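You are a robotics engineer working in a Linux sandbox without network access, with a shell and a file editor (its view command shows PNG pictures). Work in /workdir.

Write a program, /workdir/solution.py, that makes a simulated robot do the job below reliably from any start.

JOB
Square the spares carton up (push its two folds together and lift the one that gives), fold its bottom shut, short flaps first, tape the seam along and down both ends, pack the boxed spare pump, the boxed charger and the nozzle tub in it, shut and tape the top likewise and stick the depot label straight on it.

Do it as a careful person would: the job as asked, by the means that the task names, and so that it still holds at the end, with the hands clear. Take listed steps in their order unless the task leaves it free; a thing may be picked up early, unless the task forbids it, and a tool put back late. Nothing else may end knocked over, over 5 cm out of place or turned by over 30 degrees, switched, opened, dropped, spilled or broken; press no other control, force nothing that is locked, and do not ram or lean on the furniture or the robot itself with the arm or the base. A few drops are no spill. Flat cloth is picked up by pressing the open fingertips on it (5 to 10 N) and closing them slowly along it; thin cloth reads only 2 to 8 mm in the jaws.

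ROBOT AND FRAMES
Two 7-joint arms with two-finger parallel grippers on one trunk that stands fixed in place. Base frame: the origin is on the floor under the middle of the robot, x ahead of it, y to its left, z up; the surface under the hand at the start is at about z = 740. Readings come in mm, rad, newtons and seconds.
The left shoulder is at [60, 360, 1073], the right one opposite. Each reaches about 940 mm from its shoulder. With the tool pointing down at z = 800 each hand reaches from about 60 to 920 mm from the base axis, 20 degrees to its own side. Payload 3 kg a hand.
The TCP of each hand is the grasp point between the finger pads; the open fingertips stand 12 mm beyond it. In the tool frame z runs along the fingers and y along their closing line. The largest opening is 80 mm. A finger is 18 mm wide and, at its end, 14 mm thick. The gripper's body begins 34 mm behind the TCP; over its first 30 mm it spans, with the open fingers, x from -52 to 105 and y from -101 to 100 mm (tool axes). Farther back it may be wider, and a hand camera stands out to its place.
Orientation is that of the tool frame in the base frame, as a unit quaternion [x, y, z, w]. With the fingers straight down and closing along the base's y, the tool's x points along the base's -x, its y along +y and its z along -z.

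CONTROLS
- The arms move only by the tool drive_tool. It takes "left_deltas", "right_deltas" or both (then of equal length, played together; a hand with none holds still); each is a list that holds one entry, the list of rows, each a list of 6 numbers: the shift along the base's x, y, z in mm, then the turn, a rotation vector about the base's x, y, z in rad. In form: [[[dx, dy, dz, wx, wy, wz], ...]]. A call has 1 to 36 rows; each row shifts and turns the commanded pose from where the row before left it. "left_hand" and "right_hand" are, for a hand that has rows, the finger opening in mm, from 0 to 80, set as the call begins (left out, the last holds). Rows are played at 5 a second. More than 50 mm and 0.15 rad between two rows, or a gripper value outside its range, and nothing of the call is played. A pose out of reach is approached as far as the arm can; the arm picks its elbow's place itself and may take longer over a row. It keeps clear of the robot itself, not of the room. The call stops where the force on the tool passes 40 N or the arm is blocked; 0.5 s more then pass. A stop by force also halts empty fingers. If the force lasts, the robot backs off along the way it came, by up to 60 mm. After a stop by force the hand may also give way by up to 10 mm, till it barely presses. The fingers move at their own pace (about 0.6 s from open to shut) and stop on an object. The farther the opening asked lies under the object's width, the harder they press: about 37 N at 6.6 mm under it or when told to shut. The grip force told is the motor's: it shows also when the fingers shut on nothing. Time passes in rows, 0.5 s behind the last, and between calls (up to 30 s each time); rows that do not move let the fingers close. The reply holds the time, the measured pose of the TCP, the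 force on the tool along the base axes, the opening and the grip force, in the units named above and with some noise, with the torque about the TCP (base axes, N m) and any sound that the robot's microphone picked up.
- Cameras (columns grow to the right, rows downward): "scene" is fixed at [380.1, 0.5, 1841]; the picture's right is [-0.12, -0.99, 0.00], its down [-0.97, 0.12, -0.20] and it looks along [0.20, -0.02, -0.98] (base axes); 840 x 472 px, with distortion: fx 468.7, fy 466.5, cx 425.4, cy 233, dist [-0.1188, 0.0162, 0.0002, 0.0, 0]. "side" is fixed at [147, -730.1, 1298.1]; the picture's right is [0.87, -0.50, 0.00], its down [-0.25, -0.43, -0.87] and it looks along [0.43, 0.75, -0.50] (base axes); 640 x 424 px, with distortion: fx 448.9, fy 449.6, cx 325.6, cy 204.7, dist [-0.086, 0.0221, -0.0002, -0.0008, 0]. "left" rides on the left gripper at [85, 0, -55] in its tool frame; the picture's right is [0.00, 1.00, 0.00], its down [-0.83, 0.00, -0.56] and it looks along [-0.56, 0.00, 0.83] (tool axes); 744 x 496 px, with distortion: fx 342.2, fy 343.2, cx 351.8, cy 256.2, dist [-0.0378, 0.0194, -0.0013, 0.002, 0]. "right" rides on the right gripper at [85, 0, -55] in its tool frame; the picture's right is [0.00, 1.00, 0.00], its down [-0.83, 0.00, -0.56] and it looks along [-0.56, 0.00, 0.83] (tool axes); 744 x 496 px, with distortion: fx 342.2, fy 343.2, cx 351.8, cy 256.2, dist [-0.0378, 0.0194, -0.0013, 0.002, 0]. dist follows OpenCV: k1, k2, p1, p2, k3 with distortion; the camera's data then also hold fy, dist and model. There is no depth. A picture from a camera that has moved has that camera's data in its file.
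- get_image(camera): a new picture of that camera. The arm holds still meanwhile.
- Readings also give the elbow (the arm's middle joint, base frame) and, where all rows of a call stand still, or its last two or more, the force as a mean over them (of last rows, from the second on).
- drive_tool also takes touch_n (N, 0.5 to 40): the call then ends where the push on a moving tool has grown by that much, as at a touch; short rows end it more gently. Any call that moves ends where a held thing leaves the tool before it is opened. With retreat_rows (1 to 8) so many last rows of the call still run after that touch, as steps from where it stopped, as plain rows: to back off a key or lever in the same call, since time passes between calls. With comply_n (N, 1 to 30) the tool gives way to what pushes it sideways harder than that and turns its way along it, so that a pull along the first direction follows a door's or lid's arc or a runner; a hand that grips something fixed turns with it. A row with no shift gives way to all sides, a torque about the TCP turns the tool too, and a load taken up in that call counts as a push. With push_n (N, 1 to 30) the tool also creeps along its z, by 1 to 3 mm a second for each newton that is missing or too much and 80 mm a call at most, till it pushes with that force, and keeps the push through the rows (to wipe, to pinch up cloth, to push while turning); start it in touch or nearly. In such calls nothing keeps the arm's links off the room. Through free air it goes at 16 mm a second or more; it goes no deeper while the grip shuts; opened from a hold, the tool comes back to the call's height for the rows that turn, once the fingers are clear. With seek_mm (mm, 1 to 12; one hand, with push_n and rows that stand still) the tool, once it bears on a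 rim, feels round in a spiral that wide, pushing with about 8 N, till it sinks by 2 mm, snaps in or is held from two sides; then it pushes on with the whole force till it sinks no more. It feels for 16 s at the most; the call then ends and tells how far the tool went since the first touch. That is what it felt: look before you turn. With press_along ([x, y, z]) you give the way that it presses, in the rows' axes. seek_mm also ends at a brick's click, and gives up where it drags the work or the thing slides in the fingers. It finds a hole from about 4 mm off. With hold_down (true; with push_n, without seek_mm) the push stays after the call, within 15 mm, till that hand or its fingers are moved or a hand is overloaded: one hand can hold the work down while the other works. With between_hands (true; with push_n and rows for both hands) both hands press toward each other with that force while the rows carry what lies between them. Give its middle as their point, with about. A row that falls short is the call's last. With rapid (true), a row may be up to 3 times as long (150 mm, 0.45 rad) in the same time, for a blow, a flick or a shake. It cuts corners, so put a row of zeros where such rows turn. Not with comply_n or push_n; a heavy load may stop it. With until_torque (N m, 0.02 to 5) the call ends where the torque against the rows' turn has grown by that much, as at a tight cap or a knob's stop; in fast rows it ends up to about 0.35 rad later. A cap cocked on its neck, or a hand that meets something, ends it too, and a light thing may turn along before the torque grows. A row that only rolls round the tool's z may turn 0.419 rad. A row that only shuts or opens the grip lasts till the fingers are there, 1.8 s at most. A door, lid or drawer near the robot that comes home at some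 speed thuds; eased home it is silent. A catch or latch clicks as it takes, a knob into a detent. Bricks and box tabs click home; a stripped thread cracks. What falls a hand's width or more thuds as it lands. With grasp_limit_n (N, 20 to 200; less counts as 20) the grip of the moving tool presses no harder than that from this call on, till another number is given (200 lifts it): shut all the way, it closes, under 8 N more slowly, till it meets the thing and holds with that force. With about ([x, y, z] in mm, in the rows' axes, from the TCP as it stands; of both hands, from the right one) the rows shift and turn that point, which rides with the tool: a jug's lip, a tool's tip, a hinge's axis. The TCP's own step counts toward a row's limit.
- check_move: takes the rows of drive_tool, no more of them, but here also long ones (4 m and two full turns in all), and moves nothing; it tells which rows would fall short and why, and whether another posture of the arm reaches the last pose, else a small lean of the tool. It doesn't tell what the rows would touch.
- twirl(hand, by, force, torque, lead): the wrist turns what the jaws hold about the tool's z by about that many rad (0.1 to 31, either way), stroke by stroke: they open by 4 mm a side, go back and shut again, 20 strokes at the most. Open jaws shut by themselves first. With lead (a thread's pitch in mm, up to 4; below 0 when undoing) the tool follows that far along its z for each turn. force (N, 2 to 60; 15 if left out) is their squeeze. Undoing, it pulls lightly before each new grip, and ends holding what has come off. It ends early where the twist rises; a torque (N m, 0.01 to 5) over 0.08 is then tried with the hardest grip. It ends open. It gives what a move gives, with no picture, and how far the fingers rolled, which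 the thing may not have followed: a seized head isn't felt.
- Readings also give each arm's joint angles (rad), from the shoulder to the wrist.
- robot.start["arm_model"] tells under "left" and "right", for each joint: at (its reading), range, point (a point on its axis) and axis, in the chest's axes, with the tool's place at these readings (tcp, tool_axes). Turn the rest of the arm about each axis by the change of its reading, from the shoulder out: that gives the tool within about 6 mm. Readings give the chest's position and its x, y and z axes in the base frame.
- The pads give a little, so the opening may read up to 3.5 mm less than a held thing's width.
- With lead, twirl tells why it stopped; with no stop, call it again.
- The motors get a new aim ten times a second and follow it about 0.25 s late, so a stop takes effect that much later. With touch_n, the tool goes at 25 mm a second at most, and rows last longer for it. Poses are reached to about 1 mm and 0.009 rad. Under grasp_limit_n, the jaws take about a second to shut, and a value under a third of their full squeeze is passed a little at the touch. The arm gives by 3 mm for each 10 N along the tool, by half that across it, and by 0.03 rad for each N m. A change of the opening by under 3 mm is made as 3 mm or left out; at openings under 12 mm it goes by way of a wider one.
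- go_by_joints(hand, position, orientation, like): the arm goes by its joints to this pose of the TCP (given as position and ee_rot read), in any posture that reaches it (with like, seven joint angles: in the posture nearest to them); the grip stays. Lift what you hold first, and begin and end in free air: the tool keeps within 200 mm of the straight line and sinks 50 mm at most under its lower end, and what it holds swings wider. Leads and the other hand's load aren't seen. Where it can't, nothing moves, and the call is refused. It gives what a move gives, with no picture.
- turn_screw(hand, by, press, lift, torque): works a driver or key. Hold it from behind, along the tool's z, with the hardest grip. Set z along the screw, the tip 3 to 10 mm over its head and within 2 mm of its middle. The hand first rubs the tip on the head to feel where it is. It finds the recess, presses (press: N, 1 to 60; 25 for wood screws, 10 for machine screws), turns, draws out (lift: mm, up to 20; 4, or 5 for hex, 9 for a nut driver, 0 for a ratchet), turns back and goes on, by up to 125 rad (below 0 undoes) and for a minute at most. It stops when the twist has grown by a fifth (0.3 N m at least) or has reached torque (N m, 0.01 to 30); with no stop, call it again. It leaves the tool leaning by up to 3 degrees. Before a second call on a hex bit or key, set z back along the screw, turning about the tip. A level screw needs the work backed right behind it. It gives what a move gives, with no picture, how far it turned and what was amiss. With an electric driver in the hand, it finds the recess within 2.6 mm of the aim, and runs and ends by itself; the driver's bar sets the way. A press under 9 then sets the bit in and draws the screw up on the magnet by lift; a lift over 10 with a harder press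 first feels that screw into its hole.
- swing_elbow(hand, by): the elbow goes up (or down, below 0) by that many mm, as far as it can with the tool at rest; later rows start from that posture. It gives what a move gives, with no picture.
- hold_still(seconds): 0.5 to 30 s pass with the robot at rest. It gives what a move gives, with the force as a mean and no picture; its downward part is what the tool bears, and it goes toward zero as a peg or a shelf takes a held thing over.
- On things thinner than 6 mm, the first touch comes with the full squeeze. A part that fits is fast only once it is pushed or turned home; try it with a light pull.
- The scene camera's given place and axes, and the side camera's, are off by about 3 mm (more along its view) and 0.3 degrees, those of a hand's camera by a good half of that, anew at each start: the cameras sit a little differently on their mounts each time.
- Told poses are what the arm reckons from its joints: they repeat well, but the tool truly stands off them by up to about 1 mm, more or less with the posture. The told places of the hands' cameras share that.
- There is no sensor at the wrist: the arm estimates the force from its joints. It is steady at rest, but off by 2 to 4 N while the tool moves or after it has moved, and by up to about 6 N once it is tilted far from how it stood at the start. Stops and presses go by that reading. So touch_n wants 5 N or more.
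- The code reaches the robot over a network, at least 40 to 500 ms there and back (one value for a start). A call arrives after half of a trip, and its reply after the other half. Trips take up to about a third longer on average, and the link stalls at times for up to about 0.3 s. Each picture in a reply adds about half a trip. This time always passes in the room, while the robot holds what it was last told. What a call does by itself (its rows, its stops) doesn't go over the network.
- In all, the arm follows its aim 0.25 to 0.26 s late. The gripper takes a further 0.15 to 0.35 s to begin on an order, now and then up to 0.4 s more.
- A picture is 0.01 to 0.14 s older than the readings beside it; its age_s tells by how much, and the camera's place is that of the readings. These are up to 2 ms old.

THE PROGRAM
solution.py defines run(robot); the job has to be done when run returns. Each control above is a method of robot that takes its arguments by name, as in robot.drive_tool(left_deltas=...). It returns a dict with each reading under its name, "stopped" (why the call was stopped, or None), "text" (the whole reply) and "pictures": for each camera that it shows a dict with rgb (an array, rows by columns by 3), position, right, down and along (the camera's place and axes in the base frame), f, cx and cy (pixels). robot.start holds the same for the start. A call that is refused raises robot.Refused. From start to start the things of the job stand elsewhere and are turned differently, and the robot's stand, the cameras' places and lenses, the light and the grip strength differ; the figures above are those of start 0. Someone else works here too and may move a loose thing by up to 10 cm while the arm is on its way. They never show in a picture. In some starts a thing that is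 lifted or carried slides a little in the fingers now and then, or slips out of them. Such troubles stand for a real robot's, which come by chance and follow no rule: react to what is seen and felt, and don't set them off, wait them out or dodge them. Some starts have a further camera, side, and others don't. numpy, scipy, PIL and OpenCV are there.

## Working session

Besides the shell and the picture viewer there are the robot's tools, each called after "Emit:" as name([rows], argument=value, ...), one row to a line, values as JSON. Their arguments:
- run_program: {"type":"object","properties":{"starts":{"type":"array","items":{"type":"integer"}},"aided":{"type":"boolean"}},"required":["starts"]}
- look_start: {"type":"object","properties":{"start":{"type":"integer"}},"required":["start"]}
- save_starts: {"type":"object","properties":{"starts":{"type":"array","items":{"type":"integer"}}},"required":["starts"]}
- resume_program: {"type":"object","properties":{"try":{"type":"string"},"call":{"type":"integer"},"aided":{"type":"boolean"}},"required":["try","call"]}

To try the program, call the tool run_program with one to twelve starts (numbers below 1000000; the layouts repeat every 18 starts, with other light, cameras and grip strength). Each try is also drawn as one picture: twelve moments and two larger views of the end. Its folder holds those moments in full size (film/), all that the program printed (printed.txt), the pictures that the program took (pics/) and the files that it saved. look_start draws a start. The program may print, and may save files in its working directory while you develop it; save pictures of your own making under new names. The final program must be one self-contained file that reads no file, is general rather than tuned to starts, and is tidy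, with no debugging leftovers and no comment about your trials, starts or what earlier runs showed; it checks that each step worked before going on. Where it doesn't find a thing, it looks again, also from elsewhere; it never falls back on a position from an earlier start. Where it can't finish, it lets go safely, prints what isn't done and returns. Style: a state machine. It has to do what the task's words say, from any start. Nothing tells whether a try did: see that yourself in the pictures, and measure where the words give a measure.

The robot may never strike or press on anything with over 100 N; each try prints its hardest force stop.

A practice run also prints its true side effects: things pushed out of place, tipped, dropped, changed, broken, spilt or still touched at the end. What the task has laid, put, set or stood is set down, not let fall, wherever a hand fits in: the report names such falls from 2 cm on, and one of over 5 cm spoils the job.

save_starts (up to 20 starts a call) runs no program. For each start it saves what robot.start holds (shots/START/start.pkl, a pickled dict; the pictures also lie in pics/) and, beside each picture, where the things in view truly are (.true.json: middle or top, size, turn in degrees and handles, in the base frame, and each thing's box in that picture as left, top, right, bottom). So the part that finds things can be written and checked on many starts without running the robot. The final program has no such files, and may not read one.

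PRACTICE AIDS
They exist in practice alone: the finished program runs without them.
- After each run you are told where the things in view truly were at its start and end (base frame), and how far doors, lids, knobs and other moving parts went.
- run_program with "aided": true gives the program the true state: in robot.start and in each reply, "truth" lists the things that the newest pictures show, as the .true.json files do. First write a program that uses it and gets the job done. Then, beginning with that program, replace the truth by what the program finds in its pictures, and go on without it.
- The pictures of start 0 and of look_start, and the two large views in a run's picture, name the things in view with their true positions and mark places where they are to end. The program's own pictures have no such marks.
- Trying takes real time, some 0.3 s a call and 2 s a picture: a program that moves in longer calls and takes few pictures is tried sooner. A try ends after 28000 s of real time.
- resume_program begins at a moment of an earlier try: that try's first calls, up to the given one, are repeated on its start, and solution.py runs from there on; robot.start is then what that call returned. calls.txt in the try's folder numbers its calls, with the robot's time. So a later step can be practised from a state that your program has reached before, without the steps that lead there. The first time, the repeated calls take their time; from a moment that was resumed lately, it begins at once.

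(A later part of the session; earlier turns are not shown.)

```bash
cd /workdir && cat vw.py; grep -n "def gun_slide" -A22 src/p2_see.py; for r in 60 71; do grep -E "^#(7[6-9]|8[0-2]|15[3-7]|31[0-8]) " runs/073_start$r/log.txt | cut -d'|' -f1 | sed 's/L(.*R(/R(/' ; echo; done; cat runs/073_start60/printed.txt
```

```text
import sys,glob,pickle,time
exec(''.join(open(f).read() for f in sorted(glob.glob('/workdir/src/p[1-5]_*.py'))))
def raw(run):
    out={}
    for fn in sorted(glob.glob('/workdir/runs/'+run+'/views*.pkl')):
        f=open(fn,'rb')
        while True:
            try: n,h,w,p=pickle.load(f)
            except EOFError: break
            out[n]=dict(p,hand=h,where=w)
    C={}
    for n in sorted(out):
        p=out[n]
        if 'cast' not in p:
            if p['hand'] not in C: C[p['hand']]=colour_cast(mk(p),p['pose'],p['width'])
            p['cast']=C[p['hand']]
    return out
def mk(p):
    v=View(dict(p,rgb=cv2.imdecode(p['rgb'],1)),0,p.get('cast',0)); v.clear=cv2.imdecode(p['clear'],0); v.pose=p['pose']; return v
def V(run,n): return mk(raw(run)[n])
def states(run): return pickle.load(open('/workdir/runs/'+run+'/states.pkl','rb'))
def show(vs,cols=3,scale=.6,out='/workdir/tmp/m.png'):
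    ims=[cv2.resize((v if isinstance(v,np.ndarray) else v.rgb[:,:,::-1]).astype(np.uint8),None,fx=scale,fy=scale,interpolation=cv2.INTER_AREA) for v in vs]
    cols=min(cols,len(ims)); ims+=[ims[0]*0]*(-len(ims)%cols); cv2.imwrite(out,np.vstack([np.hstack(ims[i:i+cols]) for i in range(0,len(ims),cols)]))
if __name__=='__main__':
    R=raw(sys.argv[1]); show([mk(R[int(n)]) for n in sys.argv[2:]])
219:def gun_slide(view, pose):
220-    """How far the gun has slid in the fingers; held well, its handle blacks out the view's middle."""
221-    handle = view.red | (view.log.max(axis=2) < 3.5)
222-    if filled([view], [handle], [in_hand(pose, GUN_HANDLE, -80)]) < 0.85:
223-        return np.inf
224-    view.clear[handle] = 0
225-    view.hide([in_hand(pose, GUN_HANDLE)])
226-    return fit_outline([view], [view.brown], lambda slide: [in_hand(pose, GUN_ROLL, slide + 5)],
227-                       (0,), (8,))[0]
228-
229-
230-def find_tub(views, middle, span):
231-    masks = [view.yellow for view in views]
232-    width, _, height = BOXES["tub"]
233-    spot, score = find_blob(views, height, [(masks, 40, 40)], middle, span + 60, [0], 2)
234-    if score < 0.2:
235-        return None
236-
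237-    def lid(x, y):
238-        return [Spot(x, y).to_room(drum(0, 0, width / 2, (height - 8, height)))]
239-
240-    x, y = fit_outline(views, masks, lid, (spot.x, spot.y), (3, 3))
241-    return Spot(x, y) if filled(views, masks, lid(x, y)) > 0.55 else None
#76 193s take_gun:12 R(572,-614,766) f(2,-1,4) w22.0 g(-2,2,0) 
#77 195s take_gun:14 R(572,-615,785) f(1,0,-4) w22.0 g(-2,2,0) 
#78 202s take_gun:15 R(645,-546,958) f(0,-1,-4) w22.0 g(-2,1,0) 
#79 208s take_gun:15 R(634,-468,1007) f(2,-3,12) w24.5 g(88,-16,-40) 
#81 209s clear_hands:6 R(634,-468,1007) f(2,-4,12) w24.5 g(88,-17,-40) 
#82 210s clear_hands:6 R(634,-468,1007) f(2,-4,12) w24.5 g(88,-17,-40) 
#153 339s take_gun:14 R(573,-614,786) f(1,2,-5) w22.0 g(-1,2,0) 
#154 347s take_gun:15 R(645,-546,959) f(0,-1,-3) w22.0 g(-1,1,0) 
#155 352s take_gun:15 R(634,-469,1008) f(-4,-7,16) w23.0 g(91,-10,-71) 
#157 353s clear_hands:6 R(633,-468,1008) f(-4,-7,15) w22.9 g(91,-9,-71) 
#310 696s pack:23 R(494,-450,1134) f(1,1,-1) w79.9 
#312 699s set_down:4 R(494,-450,1134) f(1,1,-1) w79.9 
#313 701s set_down:5 R(494,-450,1134) f(1,1,-2) w79.9 
#314 702s set_down:6 R(494,-450,1134) f(1,1,-2) w79.9 
#315 704s stow:5 R(494,-450,1134) f(1,1,-2) w79.9 
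#316 705s stow:5 R(494,-450,1134) f(1,1,-2) w79.9 
#317 706s stow:6 R(494,-450,1134) f(1,1,-2) w79.9 
#318 708s stow:8 R(494,-450,1134) f(1,1,-2) w79.9 

#76 172s stand_up:5 R(515,-479,1025) f(1,-2,-2) w80.0 
#77 174s stand_up:6 R(516,-419,855) f(2,-2,0) w44.0 
#78 178s stand_up:8 R(515,-306,876) f(1,-4,-2) w43.8 
#79 180s stand_up:10 R(516,-305,876) f(3,-14,-2) w44.2 
#80 181s stand_up:14 R(516,-305,948) f(3,-14,-4) w44.2 
#81 187s stand_up:15 R(653,-296,950) f(6,-13,-2) w44.0 
#82 189s stand_up:17 R(653,-295,896) f(7,-13,-2) w44.0 
#153 362s press_roller:7 R(457,80,1030) f(-2,2,-4) w22.1 g(1,2,1) 
#154 363s press_roller:7 R(457,79,1031) f(-2,4,-4) w22.1 g(1,2,1) heard: rip 
#155 364s press_roller:7 R(457,77,1032) f(-3,5,-2) w22.1 g(1,2,0) 
#156 366s press_roller:7 R(459,74,1031) f(-1,5,-3) w22.6 g(2,0,1) heard: rip 
#157 367s press_roller:7 R(460,72,1032) f(-2,5,-3) w22.7 g(1,0,0) 
#310 732s take_gun:15 R(658,-427,1004) f(2,-1,-5) w22.1 g(-2,2,1) 
#313 737s tape:8 R(658,-427,1004) f(1,-3,4) w27.4 g(95,-33,3) 
#314 739s tape:10 R(658,-427,1004) f(0,-1,1) w27.2 g(95,-32,3) 
#315 742s tape:11 R(658,-427,1004) f(0,-2,0) w27.2 g(95,-32,3) 
#316 744s begin_strip:3 R(669,-458,945) f(7,-14,19) w22.1 g(63,2,1) heard: rip 
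#318 750s tape:14 R(669,-458,944) f(6,-15,16) w22.1 g(64,2,0) 

Trouble in TAPE: the gun has slid in the fingers
Trouble in RETURN_GUN: the gun has not come to lie in its place
Trouble in CHECK_TAPE: no strip runs along the seam and down both ends yet
Trouble in TAPE: the gun has slid in the fingers
Trouble in RETURN_GUN: the gun has not come to lie in its place
Trouble in CHECK_TAPE: no strip runs along the seam and down both ends yet
Trouble in PACK: the charger slipped out of the left hand
Trouble in PACK: there is no room to push the tub free
Trouble in PACK: the tub slipped out of the right hand
Trouble in TAKE_GUN: the gun slipped out of the right hand
Trouble in CHECK_TAPE: no strip runs along the seam and down both ends yet
```

```bash
cd /workdir && cat src/p1_geom.py && cat src/p2_see.py
```

```text
"""Square up, tape, pack, close and label the spares carton with two arms.

Lengths are in mm and angles in degrees; heights count from the table top.
A pose is a pair (position, rotation matrix) of a tool in the base frame.
"""
from collections import Counter
from contextlib import contextmanager, suppress
from dataclasses import dataclass, replace
from enum import Enum, auto
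from itertools import product

import cv2
import numpy as np
from scipy.optimize import minimize
from scipy.spatial.transform import Rotation

# ---------------------------------------------------------------- geometry

TABLE = 740.0
AHEAD, LEFTWARD, UP = np.eye(3)
HANDS = ("left", "right")
SIDE = {"left": -1, "right": 1}


def vec(*values):
    return np.array(values, float)


def norm(v):
    return float(np.linalg.norm(v))


def unit(v):
    return np.asarray(v, float) / norm(v)


def cos(angle):
    return np.cos(np.radians(angle))


def sin(angle):
    return np.sin(np.radians(angle))


def wrap(angle, period=360):
    return (angle + period / 2) % period - period / 2


def turn(axis, angle):
    return Rotation.from_rotvec(unit(axis) * np.radians(angle)).as_matrix()


def frame(z, x):
    """Tool axes with the fingers along z and the camera's side toward x."""
    z = unit(z)
    x = unit(x - z * (x @ z))
    return np.column_stack([x, np.cross(z, x), z])


def downward(yaw=0, pitch=0):
    """Fingers down, the camera behind the heading; a pitch over 0 lifts the camera."""
    return turn(UP, yaw) @ turn(LEFTWARD, pitch) @ frame(-UP, -AHEAD)


def pose_with(point, axes, tool_point):
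    """The pose with these axes that brings a point of the tool to a point of the room."""
    return point - axes @ vec(*tool_point), axes


def shifted(pose, shift):
    return pose[0] + shift, pose[1]


def way_between(start, end):
    """Shift and rotation vector from one pose to another."""
    return np.r_[end[0] - start[0], Rotation.from_matrix(end[1] @ start[1].T).as_rotvec()]


def cuboid(xs, ys, zs):
    return np.array(list(product(xs, ys, zs)), float)


def drum(x, y, radius, zs):
    return np.array([(x + radius * cos(a), y + radius * sin(a), z)
                     for a in range(0, 360, 15) for z in zs])


@dataclass(frozen=True)
class Spot:
    """A place on the table with a heading u, and v to its left; a fallen thing is rolled about u."""
    x: float
    y: float
    yaw: float = 0.0
    roll: int = 0

    @property
    def u(self):
        return vec(cos(self.yaw), sin(self.yaw), 0)

    @property
    def v(self):
        return vec(-sin(self.yaw), cos(self.yaw), 0)

    @property
    def axes(self):
        return np.column_stack([self.u, self.v, UP])

    def at(self, a=0.0, b=0.0, height=0.0):
        return vec(self.x, self.y, TABLE + height) + self.u * a + self.v * b

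    def moved(self, a=0.0, b=0.0, yaw=0.0):
        return Spot(*self.at(a, b)[:2], self.yaw + yaw)

    def toward(self, other, share):
        return Spot(self.x + (other.x - self.x) * share, self.y + (other.y - self.y) * share,
                    self.yaw + (other.yaw - self.yaw) * share)

    def distance(self, other):
        return norm(self.at() - other.at())

    def to_room(self, points):
        return self.at() + points @ self.axes.T

    def to_own(self, points):
        return (points - self.at()) @ self.axes


def carried(pose, start, end):
    """Where a pose comes to if it moves along with a thing from one spot to another."""
    return end.to_room(start.to_own(pose[0])), turn(UP, end.yaw - start.yaw) @ pose[1]


# ---------------------------------------------------------------- the things

HALF_LENGTH, HALF_WIDTH, WALL, FLAP = 123.5, 88.5, 101.0, 85.0
BOXES = {"pump": (110, 52, 46), "charger": (92, 48, 38), "tub": (49, 49, 38),
         "label": (114, 76, 75)}
ITEMS = ("pump", "charger", "tub")
GRIP_WIDTHS = {"pump": 52, "charger": 48, "tub": 47, "gun": 22, "label": 0}

GUN_RESTS = {0: (29, 0), 180: (26, 0), 90: (47, 8), -90: (52, 21)}  # roll: height, slope
GUN_HANDLE = cuboid((-153, -25), (-26, -5), (-14, 15))
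GUN_HUB = drum(35, 10, 37, (25,))
GUN_ROLL = drum(35, 10, 55, (-24, 24))
GUN_PLATE = vec((-41, 25, -28), (65, 31, -28), (161, -44, -28), (149, -57, -28), (-41, -31, -28))
GUN_ROLLER = vec(141, -50.5, 0)
GUN_GRIP = vec(-44, -15.5, -3), downward(pitch=-17)


def lying_panels(spot, shear):
    """The four sides of the carton lying on the wall whose middle is the spot."""
    a, rise = 172 * cos(shear), 7 + 168 * sin(shear)
    half = 119.5 + 4 * sin(shear)
    folds = [(-half, 1), (half, 1), (half + a, rise), (a - half, rise)]
    return [spot.to_room(np.array([(a, b, z) for a, z in (folds[i - 1], folds[i])
                                   for b in (-135, 135)])) for i in range(4)]


def standing_panels(spot, rim, short=0.0, near=0.0, far=0.0, skew=0.0):
    """Body and upper flaps of the standing carton; a flap's angle is 0 open and 90 shut."""
    a, b = HALF_LENGTH, HALF_WIDTH
    parts = [cuboid((-a, a), (-b, b), (0, rim))]
    for s, long in ((-1, near), (1, far)):
        parts.append(np.array([(x, s * (b - r * sin(long)), rim + r * cos(long))
                               for x in (4 - a, a - 4) for r in (0, FLAP)]))
        parts.append(np.array([(s * (a - r * sin(short)), y, rim - 4 + r * cos(short))
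                               for y in (6 - b, b - 6) for r in (0, FLAP)]))
    shear = np.array([[1, 0, 0], [sin(skew), 1, 0], [0, 0, 1]])
    return [spot.to_room(part @ shear) for part in parts]


def gun_frame(spot):
    """Origin and axes of the tape gun that rests on the table."""
    height, slope = GUN_RESTS[spot.roll]
    return spot.at(height=height), spot.axes @ turn(LEFTWARD, -slope) @ turn(AHEAD, spot.roll)


def gun_parts(spot, *parts):
    origin, axes = gun_frame(spot)
    return [origin + part @ axes.T for part in parts]


def in_hand(pose, part, slide=0):
    """A part of the gun that a hand at this pose holds."""
    return pose[0] + (part - GUN_GRIP[0] + AHEAD * slide) @ GUN_GRIP[1] @ pose[1].T


# ---------------------------------------------------------------- the robot's shape

SHOULDER = {"left": vec(60, 360, 1073), "right": vec(60, -360, 1073)}
UPPER_ARM, FOREARM, REACH = 327.0, 393.0, 708.0
HAND_BALLS = np.array(
    [(0, y, -51, 17) for y in range(-84, 85, 21)] + [(0, y, -76, 24) for y in range(-77, 78, 22)]
    + [(0, 0, z, 47) for z in (-130, -160, -195, -240)]
    + [(0, 70, -115, 25), (-38, 0, -58, 17), (-38, 0, -68, 17), (90, 0, -63, 21), (60, 0, -85, 12)],
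    float)


def arm_joints(hand, pose):
    """Wrist and elbow of an arm at this pose, reckoned with the elbow up."""
    shoulder, z = SHOULDER[hand], pose[1][:, 2]
    wrist = flange = pose[0] - 207 * z
    for _ in range(3):
        span = min(norm(wrist - shoulder), UPPER_ARM + FOREARM - 1)
        along = unit(wrist - shoulder)
        foot = (UPPER_ARM ** 2 - FOREARM ** 2 + span ** 2) / (2 * span)
        lift = np.sqrt(max(UPPER_ARM ** 2 - foot ** 2, 0))
        elbow = shoulder + along * foot + frame(along, UP)[:, 0] * lift
        wrist = flange + 88 * frame(z, (elbow + shoulder) / 2 - flange)[:, 0]
    return wrist, elbow


def spare_reach(hand, pose):
    return REACH - norm(arm_joints(hand, pose)[0] - SHOULDER[hand])


def forearm_distance(poses):
    left, right = (np.linspace(*arm_joints(hand, pose), 9) for hand, pose in zip(HANDS, poses))
    return np.linalg.norm(left[:, None] - right, axis=2).min()


def arm_balls(hand, pose, opening):
    """Balls (x, y, z, radius) that fill the fingers, the hand and the forearm."""
    fingers = [(0, s * (opening / 2 + out), z, 9)
               for s in (-1, 1) for out, z in ((7, 3), (10, -12), (25, -28))]
    balls = np.vstack([HAND_BALLS, fingers])
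    balls[:, :3] = pose[0] + balls[:, :3] @ pose[1].T
    wrist, elbow = arm_joints(hand, pose)
    back = unit(elbow - wrist)
    aside = unit(np.cross(wrist - pose[0], pose[1][:, 2]))
    forearm = [(*(wrist + aside * a + back * b), r) for a, b, r in (
        (0, 0, 50), (80, 0, 52), (90, 80, 30), (52, 180, 42), (0, 220, 60), (0, 300, 60))]
    return np.vstack([balls, forearm])


# ---------------------------------------------------------------- seeing

FINGER_TINT = vec(-0.07, 0, 0.04)


def without_glare(mask):
    """The mask with each patch filled out to its convex hull."""
    mask = mask.astype(np.uint8)
    for outline in cv2.findContours(mask, cv2.RETR_EXTERNAL, cv2.CHAIN_APPROX_SIMPLE)[0]:
        hull = cv2.convexHull(outline)
        if cv2.contourArea(outline) > 0.15 * cv2.contourArea(hull):
            cv2.fillConvexPoly(mask, hull, 1)
    return mask > 0


class View:
    """One undistorted picture with its camera and its colour classes."""

    def __init__(self, picture, shift=0, cast=0):
        self.lens = np.array([[picture["f"], 0, picture["cx"]],
                              [0, picture.get("fy", picture["f"]), picture["cy"]], [0, 0, 1]])
        self.axes = np.array([picture[key] for key in ("right", "down", "along")], float)
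        self.place = vec(*picture["position"]) + shift
        raw = np.ascontiguousarray(picture["rgb"], np.float32)
        dist = vec(*picture.get("dist", [0] * 5))
        self.rgb = cv2.GaussianBlur(cv2.undistort(raw, self.lens, dist), (0, 0), 0.7)
        inside = cv2.undistort(np.ones(raw.shape[:2], np.float32), self.lens, dist) > 0.99
        self.clear = cv2.erode(inside.astype(np.uint8), np.ones((5, 5), np.uint8))
        self.log = np.log(self.rgb + 4) - np.float32(cast)
        red, green, blue = np.moveaxis(self.log, 2, 0)
        redness, yellowness, self.tone = red - green, green - blue, red - blue
        self.red = (redness > 0.45) & (yellowness < np.maximum(0.3, 0.55 * redness))
        self.yellow = without_glare((yellowness > np.maximum(0.55, 2.8 * redness))
                                    & (abs(redness - 0.12) < 0.17) & (red > np.median(green) + 0.15))
        self.green = (redness < -0.2) & (yellowness > 0.03)
        self.brown = (redness > 0.02) & (yellowness > 0.13) & (self.tone > 0.22) & ~self.red
        self.tape = self.brown & (self.tone > 0.8) & (redness > 0.22)
        self.card = self.brown & ~self.yellow & ~self.tape
        self.grey = (abs(redness) < 0.2) & (abs(yellowness) < 0.14)
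        self.white = self.grey & (red > 4.65)

    def project(self, points):
        rays = (points - self.place) @ self.axes.T
        rays[..., 2] = np.maximum(rays[..., 2], 5)
        return (rays / rays[..., 2:]) @ self.lens[:2].T

    def cover(self, solids):
        """The pixels that these convex solids, each given by its corners, cover."""
        mask = np.zeros(self.clear.shape, np.uint8)
        for corners in solids:
            if ((corners - self.place) @ self.axes[2]).max() > 5:
                hull = cv2.convexHull((self.project(corners) * 16).astype(np.int32))
                cv2.fillConvexPoly(mask, hull, 1, shift=4)
        return mask

    def hide(self, solids):
        self.clear &= 1 - self.cover(solids)

    def flatten(self, image, corner, row_step, column_step, shape):
        """Resample an image on a plane of the room."""
        plane = np.column_stack([column_step, row_step, corner - self.place])
        return cv2.warpPerspective(np.asarray(image, np.float32), self.lens @ self.axes @ plane,
                                   shape[::-1], flags=cv2.INTER_LINEAR | cv2.WARP_INVERSE_MAP)

    def plan(self, image, spot, height, cells, grain):
        """An image as seen from above: rows run along the spot's u, columns along its v."""
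        corner = spot.at(-cells * grain, -cells * grain, height)
        return self.flatten(image, corner, spot.u * grain, spot.v * grain, (2 * cells + 1,) * 2)

    def votes(self, mask):
        """1 in the mask, -1 outside it and 0 where the view is blocked."""
        return (mask * np.float32(2) - 1) * self.clear


def mount_error(view, pose, opening):
    """How far a hand's camera sits from its told place, in tool axes, by the pads' dark rims."""
    rim = [(9.2, z, 0.8, 0) for z in np.linspace(-3, 7, 12)]
    rim += [(7.2 - t, -6.9 - 0.96 * t, 0.55, -0.55) for t in np.linspace(0, 7, 12)]
    errors = cuboid(*[np.arange(-7, 7.1, 0.5)] * 3)
    light = cv2.GaussianBlur(view.log[:, :, 0], (0, 0), 2)

    def brightness(side):
        points = np.array([(9, s * (opening / 2 + y + side * dy), z + side * dz)
                           for y, z, dy, dz in rim for s in (-1, 1)])
        pixels = view.project(pose[0] + (points - errors[:, None]) @ pose[1].T)
        return cv2.remap(light, pixels.astype(np.float32), None, cv2.INTER_LINEAR).mean(axis=1)

    contrast = brightness(1) - brightness(-1)
    return errors[contrast >= contrast.max() - 0.03].mean(axis=0)


def colour_cast(view, pose, opening):
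    """How a hand's camera tints the grey fingers, as a logarithm for each colour."""
    fingers = view.cover([pose[0] + cuboid((9,), s * (opening / 2 + vec(4, 11)), (-8, 8)) @ pose[1].T
                          for s in (-1, 1)])
    return np.median((view.log - view.log[:, :, 1:2])[fingers > 0], axis=0) - FINGER_TINT


def climb(score, guess, steps):
    """The numbers near the guess for which the score peaks."""
    best = vec(*guess)
    for scale in (1, -0.4):
        simplex = np.vstack([best, best + np.diag(steps) * scale])
        best = minimize(lambda numbers: -score(*numbers), best, method="Nelder-Mead", options=dict(
            initial_simplex=simplex, xatol=0.15, fatol=10, maxfev=80 * len(guess))).x
    return [float(number) for number in best]


def tally(votes, cover):
    return cv2.mean(votes, cover)[0] * cv2.countNonZero(cover)


def fit_outline(views, masks, model, guess, steps):
    """The numbers, sought from the guess, for which the model's outline best fills the masks."""
    votes = [view.votes(mask) for view, mask in zip(views, masks)]

    def score(*numbers):
        solids = model(*numbers)
        return sum(tally(v, view.cover(solids)) for view, v in zip(views, votes))

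    return climb(score, guess, steps)


def filled(views, masks, solids):
    """The share of the solids' visible pixels, over all views, that lie in the masks."""
    covers = [(view.cover(solids) & view.clear) > 0 for view in views]
    return sum(m[c].sum() for m, c in zip(masks, covers)) / (sum(c.sum() for c in covers) + 50)


def patch_mean(image, grain, length, width, a=0.0, b=0.0):
    """For each cell of a plan, the mean over a rectangle that lies (a, b) away from it."""
    size = [2 * int(side / grain / 2) + 1 for side in (width, length)]
    shift = np.float32([[1, 0, -b / grain], [0, 1, -a / grain]])
    return cv2.warpAffine(cv2.blur(image, size), shift, image.shape[1::-1])


def best_spot(rate, middle, yaws, cells, grain):
    """The spot, and its score, where the plans made by rate(spot) peak."""
    found = []
    for yaw in yaws:
        spot = replace(middle, yaw=float(yaw))
        _, score, _, (column, row) = cv2.minMaxLoc(rate(spot))
        found.append((spot.moved((row - cells) * grain, (column - cells) * grain), score))
    return max(found, key=lambda entry: entry[1])


def find_blob(views, height, patches, middle, span, yaws, grain):
    """Where some rectangles (masks, length, width, a, b) collect the most votes."""
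    cells = int(span / grain)
    votes = [[view.votes(mask) for view, mask in zip(views, patch[0])] for patch in patches]

    def rate(spot):
        plans = [sum(view.plan(v, spot, height, cells, grain) for view, v in zip(views, own))
                 for own in votes]
        return sum(patch_mean(plan.clip(-1, 1), grain, *patch[1:])
                   for plan, patch in zip(plans, patches)) / len(patches)

    return best_spot(rate, middle, yaws, cells, grain)


def find_table_edge(views):
    """The x of the table's near edge."""
    rows = sum(view.flatten(view.green, vec(200, -700, TABLE), 2 * AHEAD, 4 * LEFTWARD, (250, 260))
               for view in views).clip(0, 1).mean(axis=1)
    return 200.0 + 2 * int(np.argmax(rows > 0.25)) if rows.max() > 0.25 else None


def fit_lying(views, spot, shear):
    """Spot and shear angle of the lying carton, or None if it is not about there."""
    masks = [view.card for view in views]
    x, y, yaw, shear = fit_outline(
        views, masks, lambda x, y, yaw, shear: lying_panels(Spot(x, y, yaw), abs(shear)),
        (spot.x, spot.y, spot.yaw, shear), (8, 8, 2, 6))
    spot, shear = Spot(x, y, yaw), abs(shear)
    return (spot, shear) if filled(views, masks, lying_panels(spot, shear)) > 0.88 else None


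def find_lying(views, middle):
    spot, score = find_blob(views, 10, [([view.card for view in views], 410, 270)],
                            middle, 600, range(-150, -29, 5), 5)
    return fit_lying(views, spot.moved(-85), 2) if score > 0.4 else None


def find_gun(views, middle, span):
    """The tape gun's spot, on whichever side it rests."""
    reds = [view.red for view in views]
    heads = [view.red | view.tape | view.grey for view in views]
    handle, score = find_blob(views, 44, [(reds, 110, 18), (reds, 110, 12), (heads, 60, 80, 124)],
                              middle, span + 220, range(-120, 240, 5), 3)
    if score < 0.4:
        return None
    votes = [[view.votes(mask) for mask in (view.red, view.red | view.tape, view.grey)]
             for view in views]

    def likeness(spot):
        solids, total = gun_parts(spot, GUN_HANDLE, GUN_ROLL, GUN_PLATE), 0
        for view, own in zip(views, votes):
            grip, roll, plate = (view.cover([solid]) for solid in solids)
            if (view.place - solids[2][0]) @ gun_frame(spot)[1][:, 2] > 0:
                plate &= ~roll & ~grip
            total += sum(map(tally, own, (grip & ~roll & ~plate, roll & ~plate, plate)))
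        return total

    def fitted(roll):
        offset = gun_parts(replace(handle, roll=roll), GUN_HANDLE)[0].mean(axis=0) - handle.at()
        return Spot(*climb(lambda *place: likeness(Spot(*place, roll)),
                           (*(handle.at() - offset)[:2], handle.yaw), (6, 6, 3)), roll)

    spot = fitted(0)
    spot = Spot(*fit_outline(views, reds, lambda *place: gun_parts(Spot(*place), GUN_HANDLE, GUN_HUB),
                             (spot.x, spot.y, spot.yaw), (3, 3, 1.5)))
    if filled(views, reds, gun_parts(spot, GUN_HUB)) < 0.75:
        spot = max(map(fitted, GUN_RESTS), key=likeness)
    shares = [filled(views, masks, gun_parts(spot, part))
              for masks, part in ((reds, GUN_HANDLE), (heads, GUN_ROLL))]
    return spot if min(shares) > 0.55 else None


def gun_slide(view, pose):
    """How far the gun has slid in the fingers; held well, its handle blacks out the view's middle."""
    handle = view.red | (view.log.max(axis=2) < 3.5)
    if filled([view], [handle], [in_hand(pose, GUN_HANDLE, -80)]) < 0.85:
        return np.inf
    view.clear[handle] = 0
    view.hide([in_hand(pose, GUN_HANDLE)])
    return fit_outline([view], [view.brown], lambda slide: [in_hand(pose, GUN_ROLL, slide + 5)],
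                       (0,), (8,))[0]


def find_tub(views, middle, span):
    masks = [view.yellow for view in views]
    width, _, height = BOXES["tub"]
    spot, score = find_blob(views, height, [(masks, 40, 40)], middle, span + 60, [0], 2)
    if score < 0.2:
        return None

    def lid(x, y):
        return [Spot(x, y).to_room(drum(0, 0, width / 2, (height - 8, height)))]

    x, y = fit_outline(views, masks, lid, (spot.x, spot.y), (3, 3))
    return Spot(x, y) if filled(views, masks, lid(x, y)) > 0.55 else None


def find_printed(view, name, middle, span):
    """The printed top of the pump's or the charger's box, or the label: (spot, score)."""
    length, width, height = BOXES[name]
    light = view.log[:, :, 0]

    def outline(spot, cells, grain):
        plan = cv2.GaussianBlur(view.plan(view.log, spot, height, cells, grain), (0, 0), 1 / grain)
        seen = view.plan(view.clear, spot, height, cells, grain)
        seen = (patch_mean(seen, grain, 8, 8) > 0.99)[:, :, None]
        along, across = (slope * seen / grain for slope in np.gradient(plan, axis=(0, 1)))
        sides = [patch_mean(along, grain, 0, width - 6, s * length / 2, 0) for s in (-1, 1)]
        sides += [patch_mean(across, grain, length - 6, 0, 0, s * width / 2) for s in (-1, 1)]
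        steps = [np.linalg.norm(side, axis=2) for side in sides]
        return np.prod([step / (step + 0.04) for step in steps], axis=0) ** 0.25

    def printed(spot, cells, grain):
        plan = view.plan(light, spot, height, cells, grain)
        operation = cv2.MORPH_TOPHAT if name == "pump" else cv2.MORPH_BLACKHAT
        ink = np.minimum(cv2.morphologyEx(plan, operation, np.ones((5, 5), np.uint8)), 0.5)
        halves = [patch_mean(ink, grain, length * 0.35, width * 0.7, s * length * 0.18)
                  for s in (-1, 1)]
        ground = view.green if name == "pump" else view.white
        ground = view.plan(ground & view.clear, spot, height, cells, grain)
        margin = sum(patch_mean(ground, grain, 4, width - 6, s * (length / 2 - 4), 0)
                     + patch_mean(ground, grain, length - 6, 4, 0, s * (width / 2 - 4))
                     for s in (-1, 1)) / 4
        return np.minimum(np.minimum(*halves) / 0.08, 1) * margin * outline(spot, cells, grain)

    cells = int(span + length) // 2
    spot, score = best_spot(lambda s: printed(s, cells, 2), middle, range(-90, 90, 4), cells, 2)
    window = np.zeros((281, 281), np.float32)
    window[132:149, 132:149] = 1
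    spot, _ = best_spot(lambda s: outline(s, 140, 0.5) * window, spot,
                        spot.yaw + np.arange(-4, 4.1, 0.5), 140, 0.5)
    return spot, score


def find_thing(name, views, middle, span):
    """The spot of a named thing within a span of the middle, or None."""
    if name == "gun":
        return find_gun(views, middle, span)
    if name == "tub":
        return find_tub(views, middle, span)
    for view in views:
        spot, score = find_printed(view, name, middle, span)
        if score > {"pump": 0.52, "charger": 0.74, "label": 0.4}[name]:
            return spot
    return None


def fit_standing(views, spot, rim, flaps):
    """Spot and flap angles (short, near, far) of the standing carton, or None."""
    masks = [view.brown & ~view.yellow for view in views]

    def model(x, y, yaw, *angles):
        return standing_panels(Spot(x, y, yaw), rim, *np.clip(angles, -30, 90))

    x, y = fit_outline(views, masks, lambda *place: model(*place, spot.yaw, *flaps),
                       (spot.x, spot.y), (10, 10))
    x, y, yaw = fit_outline(views, masks, lambda *place: model(*place, *flaps),
                            (x, y, spot.yaw), (5, 5, 3))
    numbers = fit_outline(views, masks, model, (x, y, yaw, *flaps), (2, 2, 1, -12, -12, -12))
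    if filled(views, [view.brown | view.grey for view in views], model(*numbers)) < 0.75:
        return None
    return Spot(*numbers[:3]), np.clip(numbers[3:], -30, 90)


def tape_cover(views, spot, rim):
    """How much deeper than the card's the seam's colour is, stretch by stretch, ends included."""
    def stretches(bs):
        return ([cuboid((-HALF_LENGTH,), bs, (rim - 26, rim - 8))]
                + [cuboid((a, a + 46), bs, (rim + 2,)) for a in range(-115, 115, 46)]
                + [cuboid((HALF_LENGTH,), bs, (rim - 26, rim - 8))])

    def tones(view, bs):
        return vec(*[cv2.mean(view.tone, view.cover([spot.to_room(part)]))[0]
                     for part in stretches(bs)])

    left, right = (tones(view, (-10, 10)) - tones(view, (-70, -45)) for view in views)
    left[-1] = right[0] = 0
    return np.maximum(left, right)


def label_hangs(view, spot, height):
    """Whether the white label slopes down along the spot's heading from this height."""
    sheet = [spot.at(r * cos(50), b, height - r * sin(50)) for r in (40, 95) for b in (-25, 25)]
    return filled([view], [view.white], [np.array(sheet)]) > 0.45


def find_stuck_label(views, carton, height):
    """The label's spot on top of the carton, or None."""
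    length, width, _ = BOXES["label"]
    top = carton.to_room(cuboid((-HALF_LENGTH, HALF_LENGTH), (-HALF_WIDTH, HALF_WIDTH), (height,)))
    masks = [view.grey & (view.cover([top]) > 0) for view in views]
    spot, score = find_blob(views, height, [(masks, length, width)], carton, 180,
                            carton.yaw + np.arange(-30, 31, 1.5), 2)
    return spot if score > 0.6 else None


def find_inside(view, name, carton):
    """An item's spot in the open carton, or None."""
    length, width, height = BOXES[name]
    within = view.cover([carton.to_room(cuboid((-118, 118), (-83, 83), (height + 7,)))]) > 0
    pale = view.tone < 0.65 * np.percentile(view.tone[within], 60)
    mask = within & {"pump": pale, "charger": pale & ~without_glare(view.green & within),
                     "tub": view.yellow}[name]
    spot, score = find_blob([view], height + 7, [([mask], length - 4, width - 4)], carton, 170,
                            carton.yaw + np.arange(0, 180, 5), 2)
    return spot if score > 0.15 else None
```

```bash
cd /workdir && cat src/p4_plan.py
```

```text
# ---------------------------------------------------------------- poses of the hands

POSTURE_DOWN = (0.1, 0.0, 0.0, 2.1, 0.0, 1.0, 0.1)
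POSTURE_FLIPPED = (0.2, 0.6, 0.0, 1.2, 0.0, 0.8, -3.0)
POSTURE_AT_END = {"left": (-0.16, 0.2, 0.45, 2.24, 1.6, 1.1, 0.6),
                  "right": (-0.02, 0.2, -0.13, 2.3, 1.35, 1.45, 0.5)}
POSTURE_DABBING = (-0.9, 0.36, 0.9, 2.0, 0.1, 1.2, -1.7)
POSTURE_OVER_GUN = (-1.75, 0.6, 1.5, 2.05, -0.65, 0.9, 0.0)

TALL_RIM, LOW_RIM = FLAP + WALL, WALL + 1
OVER_FLAPS = 247


def survey_pose(x, y, height=480):
    return pose_with(vec(x, y, TABLE + height), downward(pitch=25), (85, 0, -55))


def top_pose(hand, spot, a, height, lean=0, b=0, corner=0):
    """Fingertips down at a point, the camera outward; a lean over 0 tips the hand outward."""
    out = SIDE[hand] * spot.u
    return pose_with(spot.at(a, b, height), frame(-UP * cos(lean) - out * sin(lean), out),
                     (corner, 0, 12))


def fold_poses(spot, gap, height, lift=0):
    """The hands at the two folds of the flat carton."""
    return (top_pose("left", spot, -121 - gap, height, corner=-9),
            top_pose("right", spot, 292 + gap, height + 1 + lift, lean=-12, corner=-9))


def backstop_pose(spot, shear, gap=0, height=2):
    """The left hand behind the left fold, giving room to the wall that rises there."""
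    wall = -120 + (52 * cos(shear) - 3.5) / sin(shear)
    return top_pose("left", spot, min(-129, wall - 52) - gap, height)


def straddle_pose(spot, shear, out=0, up=0):
    """The right hand with its open fingers on both walls of the rising fold."""
    axes = frame(-UP * cos(15) - spot.u * sin(15), -spot.v)
    return pose_with(spot.at(117 + 170 * cos(shear) + out, 0, 170 * sin(shear) - 13.7 + up),
                     axes, (0, -40, 12))


def end_pose(hand, spot, out, height, b=0, lean=17):
    """Fingers pointing at the carton from this hand's end, the lower edge of their tips given."""
    s = SIDE[hand]
    return pose_with(spot.at(s * out, b, height),
                     frame(-s * spot.u * cos(lean) - UP * sin(lean), UP), (-9, 0, 12))


def clamp_poses(spot, height, roll, half, lean):
    """Both hands' fingertips half a span from a point, rolled about the line between them."""
    side, edge = UP * cos(roll) + spot.v * sin(roll), 9 * np.sign(lean)
    return tuple(pose_with(spot.at(s * half, 0, height) + side * edge,
                           frame(-s * spot.u * cos(lean) - side * sin(lean), side), (edge, 0, 12))
                 for s in (-1, 1))


def sheared_clamp(spot, shear, gap, rise=0):
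    """Both hands at the end walls of the lying carton."""
    slope = cos(shear) / sin(shear)
    return clamp_poses(spot.moved(131 * cos(shear) + 6.5 * slope, -4), 3 + 131 * sin(shear) + rise,
                       -45, 120 + 3.5 / sin(shear) + 25.5 * slope + gap, 14)


def stood_clamp(spot, gap, rise=0):
    """The same hold once the carton stands bottom up."""
    return clamp_poses(spot.moved(0, 45.5), 139.5 + rise, 45, HALF_LENGTH + gap, 14)


def turning_clamp(spot, height, roll, gap):
    return clamp_poses(spot, height, roll, HALF_LENGTH + gap, 14 * cos(roll))


def gun_grasp(spot):
    return gun_parts(spot, GUN_GRIP[0])[0], spot.axes @ GUN_GRIP[1]


def gun_axes(spot, slant):
    """The gun on edge over the seam: level at a slant of 90 and nose down at 180."""
    return np.column_stack([UP * cos(slant) + spot.u * sin(slant),
                            UP * sin(slant) - spot.u * cos(slant), -spot.v])


def taping_pose(spot, a, height, slant, grip=GUN_GRIP):
    """The right hand's pose that has the middle of the gun's roller at this point."""
    axes = gun_axes(spot, slant)
    return spot.at(a, 0, height) + axes @ (grip[0] - GUN_ROLLER), axes @ grip[1]


def gun_route(home, carton):
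    """From over the gun's place to the carton's right end, the way round that the wrist allows."""
    return [shifted(gun_grasp(home), UP * 60), shifted(gun_grasp(replace(home, yaw=60)), UP * 115),
            taping_pose(carton.moved(260, 60, -55), 0, 80, 185), taping_pose(carton, 210, 82, 185)]


def inside_pose(carton, a, height, lean=0):
    """A hand in or over the open carton, which has room for it only this way round."""
    return carton.at(a, 17, height), turn(carton.v, -lean) @ downward(carton.yaw + 90, 8)


def crossed_pose(spot, a, b, height, lean=8):
    """The left hand reaching over the gun, turned so that its camera clears the roll."""
    return top_pose("left", spot.moved(a, b, 40), 0, height, lean, corner=9 * np.sign(lean))


def pinch_pose(spot, a, height, dip, b=0):
    """Fingers dipping along the spot's heading, one above the other."""
    return spot.at(a, b, height), frame(spot.u * cos(dip) - UP * sin(dip), spot.v)


def label_pinch(spot, back=0, up=0):
    """The left hand at the end of the label that stands out of the feeder."""
    length, _, height = BOXES["label"]
    return pinch_pose(spot, 6 - length / 2 - back, height + 9 + up, 40)


# ---------------------------------------------------------------- finding room

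@dataclass(frozen=True)
class Block:
    """An upright block on the table, grown sideways by a radius."""
    spot: Spot
    half_length: float
    half_width: float
    height: float
    radius: float = 0.0

    def gap(self, balls):
        own = self.spot.to_own(balls[:, :3])
        beyond = abs(own[:, :2]) - (self.half_length, self.half_width)
        aside = (np.linalg.norm(np.maximum(beyond, 0), axis=1)
                 + np.minimum(beyond.max(axis=1), 0) - self.radius)
        above = own[:, 2] - self.height
        outside = np.hypot(np.maximum(aside, 0), np.maximum(above, 0))
        return float((outside + np.minimum(np.maximum(aside, above), 0) - balls[:, 3]).min())

    def foot(self):
        """Balls along the block's foot line."""
        ring = [(a, b) for t in np.linspace(-1, 1, 9) for s in (-1, 1) for a, b in ((t, s), (s, t))]
        return np.array([(*self.spot.at(a * self.half_length, b * self.half_width), self.radius)
                         for a, b in ring])


def blocks_of(things, without=()):
    blocks = []
    for name, spot in things.items():
        if name in without:
            continue
        if name == "gun":
            side, height = cos(spot.roll), 2 * GUN_RESTS[spot.roll][0]
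            blocks += [Block(spot.moved(-89, -15.5 * side), 65, 11, 45),
                       Block(spot.moved(35, 10 * side), 0, 0, height, 55),
                       Block(spot.moved(105, -32 * side, -27 * side), 42, 0, height - 3, 16)]
        elif name == "board":
            blocks.append(Block(spot.moved(85), 50, 350, 110))
        elif name == "tub":
            blocks.append(Block(spot, 0, 0, BOXES[name][2], BOXES[name][0] / 2))
        else:
            length, width, height = BOXES[name]
            blocks.append(Block(spot, length / 2, width / 2, height))
        if name == "label":
            blocks.append(Block(spot.moved(26), 59, 60, 76))
    return blocks


def flat_block(spot):
    return Block(spot.moved(85), 206, 136, 14)


def standing_block(spot, height):
    return Block(spot, HALF_LENGTH, HALF_WIDTH, height)


def leeway(blocks, hand, pose, opening):
    """The lesser of an arm's gap to the blocks and its spare reach."""
    balls = arm_balls(hand, pose, opening)
    return min([block.gap(balls) for block in blocks] + [spare_reach(hand, pose)])


def pair_leeways(blocks, pairs, opening):
    return [leeway(blocks, hand, pose, opening) for pair in pairs for hand, pose in zip(HANDS, pair)]


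def crowding(gaps, wanted=15):
    """A cost that grows as gaps shrink under the wanted size."""
    return float((np.maximum(wanted - np.array(gaps), 0) ** 2).sum())


def feet_of(blocks):
    return np.vstack([block.foot() for block in blocks])


def spots_around(x, y, yaw, xs, ys):
    return [Spot(x + dx, y + dy, yaw) for dx in xs for dy in ys]


def work_x(edge):
    return max(edge + 112, 535)


def plan_flat(things, edge, start):
    """A path for the flat carton to a spot square to the robot, with room at both folds."""
    blocks = blocks_of(things)
    feet = feet_of(blocks)

    def flat_gap(spot):
        return replace(flat_block(spot), height=500).gap(feet)

    def goal_cost(spot):
        pairs = [fold_poses(spot, 12, 2), sheared_clamp(spot, 55, 20), sheared_clamp(spot, 90, 0),
                 (backstop_pose(spot, 90, 5), straddle_pose(spot, 10, 15, 6))]
        return (crowding(pair_leeways(blocks, pairs, 50) + [flat_gap(spot) - 10])
                + 0.3 * abs(spot.x - work_x(edge) - 10) + 0.1 * abs(spot.y + 110))

    goal = min(spots_around(edge, -110, -90, range(100, 201, 20), range(-140, 141, 10)), key=goal_cost)

    def path(via):
        return [a.toward(b, k / 8) for a, b in ((start, via), (via, goal)) for k in range(1, 9)]

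    def path_cost(via):
        return (crowding([flat_gap(spot) for spot in path(via)])
                + 0.1 * (start.distance(via) + via.distance(goal)))

    vias = [Spot(x, (start.y + goal.y) / 2 + dy, start.toward(goal, share).yaw)
            for x in np.arange(edge + 90, max(start.x, goal.x) + 1, 15)
            for dy in range(-60, 61, 15) for share in (0.5, 0.25, 0.75, 0, 1)]
    return path(min(vias, key=path_cost))


def wrist_play(spot, rim):
    """Degrees left to the right wrist's stop where the tape begins; a carton askew gives more."""
    return 4 + 0.63 * (spot.yaw + 90) - 0.075 * (spot.y + 130) - 0.13 * (TALL_RIM - rim)


def plan_standing(things, edge, rim, here=None):
    """Where the carton is to stand, with room for the next work on it; here, if that will do."""
    blocks = blocks_of(things)
    feet = feet_of(blocks)
    packing = rim == LOW_RIM and "tub" in things
    if packing:
        errands = [plan_grasp(name, things[name], blocks_of(things, ITEMS[:k + 1]))
                   for k, name in enumerate(ITEMS) if name in things]
    else:
        errands = [Grasp("right", shifted(gun_grasp(things["gun"]), LEFTWARD * 70))]
        if rim == LOW_RIM:
            errands.append(Grasp("left", label_pinch(things["label"], 36)))
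    busy = np.vstack([arm_balls(errand.hand, errand.pose, 76) for errand in errands])

    def cost(spot):
        pairs = [turning_clamp(spot, rim - 26, 0, gap) for gap in (-7, 18)]
        if rim == TALL_RIM:
            pairs = [hold for gap in (-7, 18) for hold in (
                stood_clamp(spot, gap), turning_clamp(spot, 111, -180, gap))]
        carton = standing_block(spot, TALL_RIM if packing else rim + 40)
        gaps = [carton.gap(feet) - 15, carton.gap(busy) - 10, carton.foot()[:, 0].min() - edge + 5]
        if packing:
            gaps += [spare_reach(errand.hand, inside_pose(spot, 0, OVER_FLAPS)) - 5 for errand in errands]
        else:
            pairs += [(crossed_pose(spot, 0, *place), taping_pose(spot, -140, rim - 58, 118))
                      for place in ((20, rim + 163), (0, rim - 8, -8))]
            gaps += [3 * wrist_play(spot, rim) - 18, forearm_distance(pairs[-1]) - 125]
        return (crowding(gaps + pair_leeways(blocks, pairs, 60))
                + 0.5 * abs(spot.x - work_x(edge)) + 0.2 * abs(spot.y + 170))

    best = min((spot for yaw in (-68, -80, -90) for spot in spots_around(
        edge, -170, yaw, range(110, 190, 15), range(-90, 91, 15))), key=cost)
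    return here if here and cost(here) < cost(best) + 80 else best


@dataclass(frozen=True)
class Grasp:
    """A way to take a thing, with the room that the arm has there and the hand's heading."""
    hand: str
    pose: tuple
    gap: float = 0.0
    yaw: float = 0.0


def plan_grasp(name, spot, blocks):
    """The best way to take an item from above, so that it can be lifted into the carton."""
    ways = []
    yaws, alongs, rolls = (((spot.yaw, spot.yaw + 180), (0, 8, 16, -6), (0, -12, 12))
                           if name != "tub" else (range(0, 360, 20), (0,), (0,)))
    for hand, yaw, along, roll in product(HANDS, yaws, alongs, rolls):
        easy = 60 * SIDE[hand]
        heading = replace(spot, yaw=wrap(yaw - easy) + easy)
        if abs(heading.yaw - easy) < 135:
            pose = (heading.at(along, 0, BOXES[name][2] - 6),
                    turn(heading.u, roll) @ downward(heading.yaw, 8))
            gap = min(leeway(blocks, hand, pose, 76), spare_reach(hand, shifted(pose, UP * 210)) + 10)
            cost = (crowding([gap], 20) + 0.05 * abs(heading.yaw) + 2 * abs(along) + 8 * abs(roll)
                    + 30 * (SIDE[hand] * (spot.y + 60) > 0))
            ways.append((cost, Grasp(hand, pose, gap, heading.yaw)))
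    return min(ways, key=lambda way: way[0])[1]


def plan_push(name, spot, grasp, blocks, edge):
    """Poses from and to which shut fingers push a hemmed-in item free, and where it ends."""
    length, width, height = BOXES[name]
    ways = []
    for slew, far in product((0, 90, 180, 270), (40, 65, 90, 120)):
        way = replace(spot, yaw=grasp.yaw + slew)
        goal = replace(way.moved(far), yaw=spot.yaw)
        feet = feet_of(blocks_of({name: goal}))
        gaps = [plan_grasp(name, goal, blocks).gap - 5, goal.x - edge - 40]
        gaps += [block.gap(feet) for block in blocks]
        back = (width if slew % 180 else length) / 2 + 12
        for yaw in grasp.yaw + vec(-180, -90, 0, 90, 180):
            if abs(yaw - 60 * SIDE[grasp.hand]) < 135:
                poses = [(way.at(a - back, 0, height - 6), downward(yaw)) for a in (-16, far / 2, far)]
                room = min(leeway(blocks, grasp.hand, pose, 0) for pose in poses)
                ways.append((crowding(gaps + [room] * 3) + far / 5 + abs(yaw - grasp.yaw) / 5,
                             [Grasp(grasp.hand, pose, room, yaw) for pose in poses[::2]] + [goal]))
    return min(ways, key=lambda way: way[0])[1]


def plan_gun_shift(spot, goal, blocks):
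    """The best way to take the fallen gun from above, so that it can be carried to the goal."""
    ways = []
    easy = 45 - (goal.yaw - spot.yaw) / 2
    for flip, pitch, along in product((0, 180), (0, -17, 17, -35, 35), (-56, -85)):
        yaw = wrap(spot.yaw + flip - easy) + easy
        pose = spot.at(along, -15.5 * cos(spot.roll), 26), downward(yaw, pitch)
        gap = min(leeway(blocks, "right", end, 60) for end in (pose, carried(pose, spot, goal)))
        cost = crowding([gap], 20) + crowding([-abs(yaw - easy)], -80) + abs(pitch) / 2 - along
        ways.append((cost, Grasp("right", pose, gap, yaw)))
    return min(ways, key=lambda way: way[0])[1]


def plan_far_grasp(spot, blocks):
    """The best way to take the tub with the arm stretched out."""
    ways = []
    for hand, tilt, slew, roll, short in product(HANDS, (20, 32, 45), (0, -10, 10, -25, 25),
                                                 (0, -12, 12), (0, 6, 11)):
        out = turn(UP, slew) @ unit((spot.at() - SHOULDER[hand]) * (1, 1, 0))
        pose = (spot.at(height=28) - out * short,
                turn(out, roll) @ frame(out * sin(tilt) - UP * cos(tilt), out))
        gaps = [leeway(blocks, hand, pose, 72), spare_reach(hand, pose)]
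        ways.append((crowding(gaps) + 0.2 * (tilt + abs(slew)) + 2 * abs(roll) + 2 * short,
                     Grasp(hand, pose)))
    return min(ways, key=lambda way: way[0])[1]


def plan_tub_spot(tub, blocks, avoid):
    """The free spot nearest to the tub from which it can be packed with ease."""
    spots = [Spot(tub.x + dx, tub.y + dy) for dx in range(-300, 1, 25) for dy in range(-400, 301, 25)]
    for spot in sorted(spots, key=tub.distance):
        way = np.array([(*tub.toward(spot, k / 10).at(height=40), 25) for k in range(2, 11)])
        foot = np.array([(*spot.at(), 25)])
        if (min(block.gap(foot) for block in blocks + avoid) > 25
                and min(block.gap(way) for block in blocks) > 5
                and plan_grasp("tub", spot, blocks).gap > 20):
            return spot
    return None
```

```bash
cd /workdir && for r in 71 73 74 83 84; do echo "-- $r"; cut -c1-250 runs/073_start$r/printed.txt; done; sed -n 70,110p src/tail.py
```

```text
-- 71
Trouble in ARRANGE: the flat carton did not follow the fingers
Trouble in TAPE: the gun has slid in the fingers
Trouble in RETURN_GUN: the gun has not come to lie in its place
Trouble in CHECK_TAPE: go_by_joints was refused: it found no way there; nothing moved
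-- 73
Trouble in FETCH_TUB: the fingers missed the tub
Trouble in TAKE_GUN: the gun slipped out of the right hand
Trouble in RESTORE_GUN: the gun is not seen well enough to be taken
Trouble in CHECK_TAPE: no strip runs along the seam and down both ends yet
-- 74
Trouble in PACK: the fingers missed the tub
Trouble in PACK: go_by_joints was refused: it found no way there; nothing moved
Trouble in TAKE_GUN: stopped in row 10 (right hand): the force on the tool passed its limit at 40 N (the readings are from after the stop); the commanded pose is now the measured one
Trouble in RETURN_GUN: the gun has not come to lie in its place
Trouble in CHECK_TAPE: no strip runs along the seam and down both ends yet
-- 83
Trouble in ARRANGE: the flat carton did not follow the fingers
-- 84
Trouble in FETCH_TUB: the fingers missed the tub
    if isinstance(v, dict): return {k: _enc(a) for k, a in v.items()}
    if isinstance(v, (list, tuple)): return type(v)(_enc(a) for a in v)
    return v
def _dec(v):
    if isinstance(v, tuple) and v and isinstance(v[0], str) and v[0] == "__S": return Spot(*v[1:])
    if isinstance(v, tuple) and v and isinstance(v[0], str) and v[0] == "__E": return State[v[1]]
    if isinstance(v, Counter): return Counter({_dec(k): a for k, a in v.items()})
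    if isinstance(v, dict): return {k: _dec(a) for k, a in v.items()}
    if isinstance(v, (list, tuple)): return type(v)(_dec(a) for a in v)
    return v
class _End(BaseException): pass
def _state(name):
    g = getattr(Job, name)
    def f(self):
        if CFG.get("state"):
            s = pickle.loads(base64.b64decode(CFG.pop("state")))
            self.__dict__.update(_dec(s["job"])); self.arms.aim = s["aim"]; self.arms.flaws = {h: m if isinstance(m, list) else [m, 0] for h, m in s["mount"].items()}
            if "experiment" in globals(): experiment(self); raise _End
            return State[CFG.get("goto") or s["name"].upper()]
        _D["states"].append(dict(name=name, n=_D["n"], job=pickle.loads(pickle.dumps(_enc({k: v for k, v in self.__dict__.items() if k != "arms"}))), aim=dict(self.arms.aim), mount=dict(self.arms.flaws)))
        pickle.dump(_D["states"], open("states.pkl", "wb"))
        _p("==", len(_D["states"]) - 1, name, "call", _D["n"], "grip", self.arms.reply.get("right_grip_force"))
        if name == CFG.get("until") and len(_D["states"]) > 1: raise _End
        try: return g(self)
        except Trouble as e: _p("!TROUBLE", name, str(e)[:150]); raise
    setattr(Job, name, f)
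for _s in State:
    if hasattr(Job, _s.name.lower()): _state(_s.name.lower())
_run = run
def run(robot):
    try: _run(_Robot(robot))
    except _End: pass
    except Trouble as e: _p("!END", e)
    except Exception: _p("!CRASH", traceback.format_exc())
def chk(arms, hand, path):
    rows = []; a = arms.aim[hand]
    for b in path:
        rows.append(np.r_[b[0] - a[0], Rotation.from_matrix(b[1] @ a[1].T).as_rotvec()].tolist()); a = b
    return arms.robot.check_move(**{hand + "_deltas": [rows]})["text"][:260].replace("\n", " ")
```

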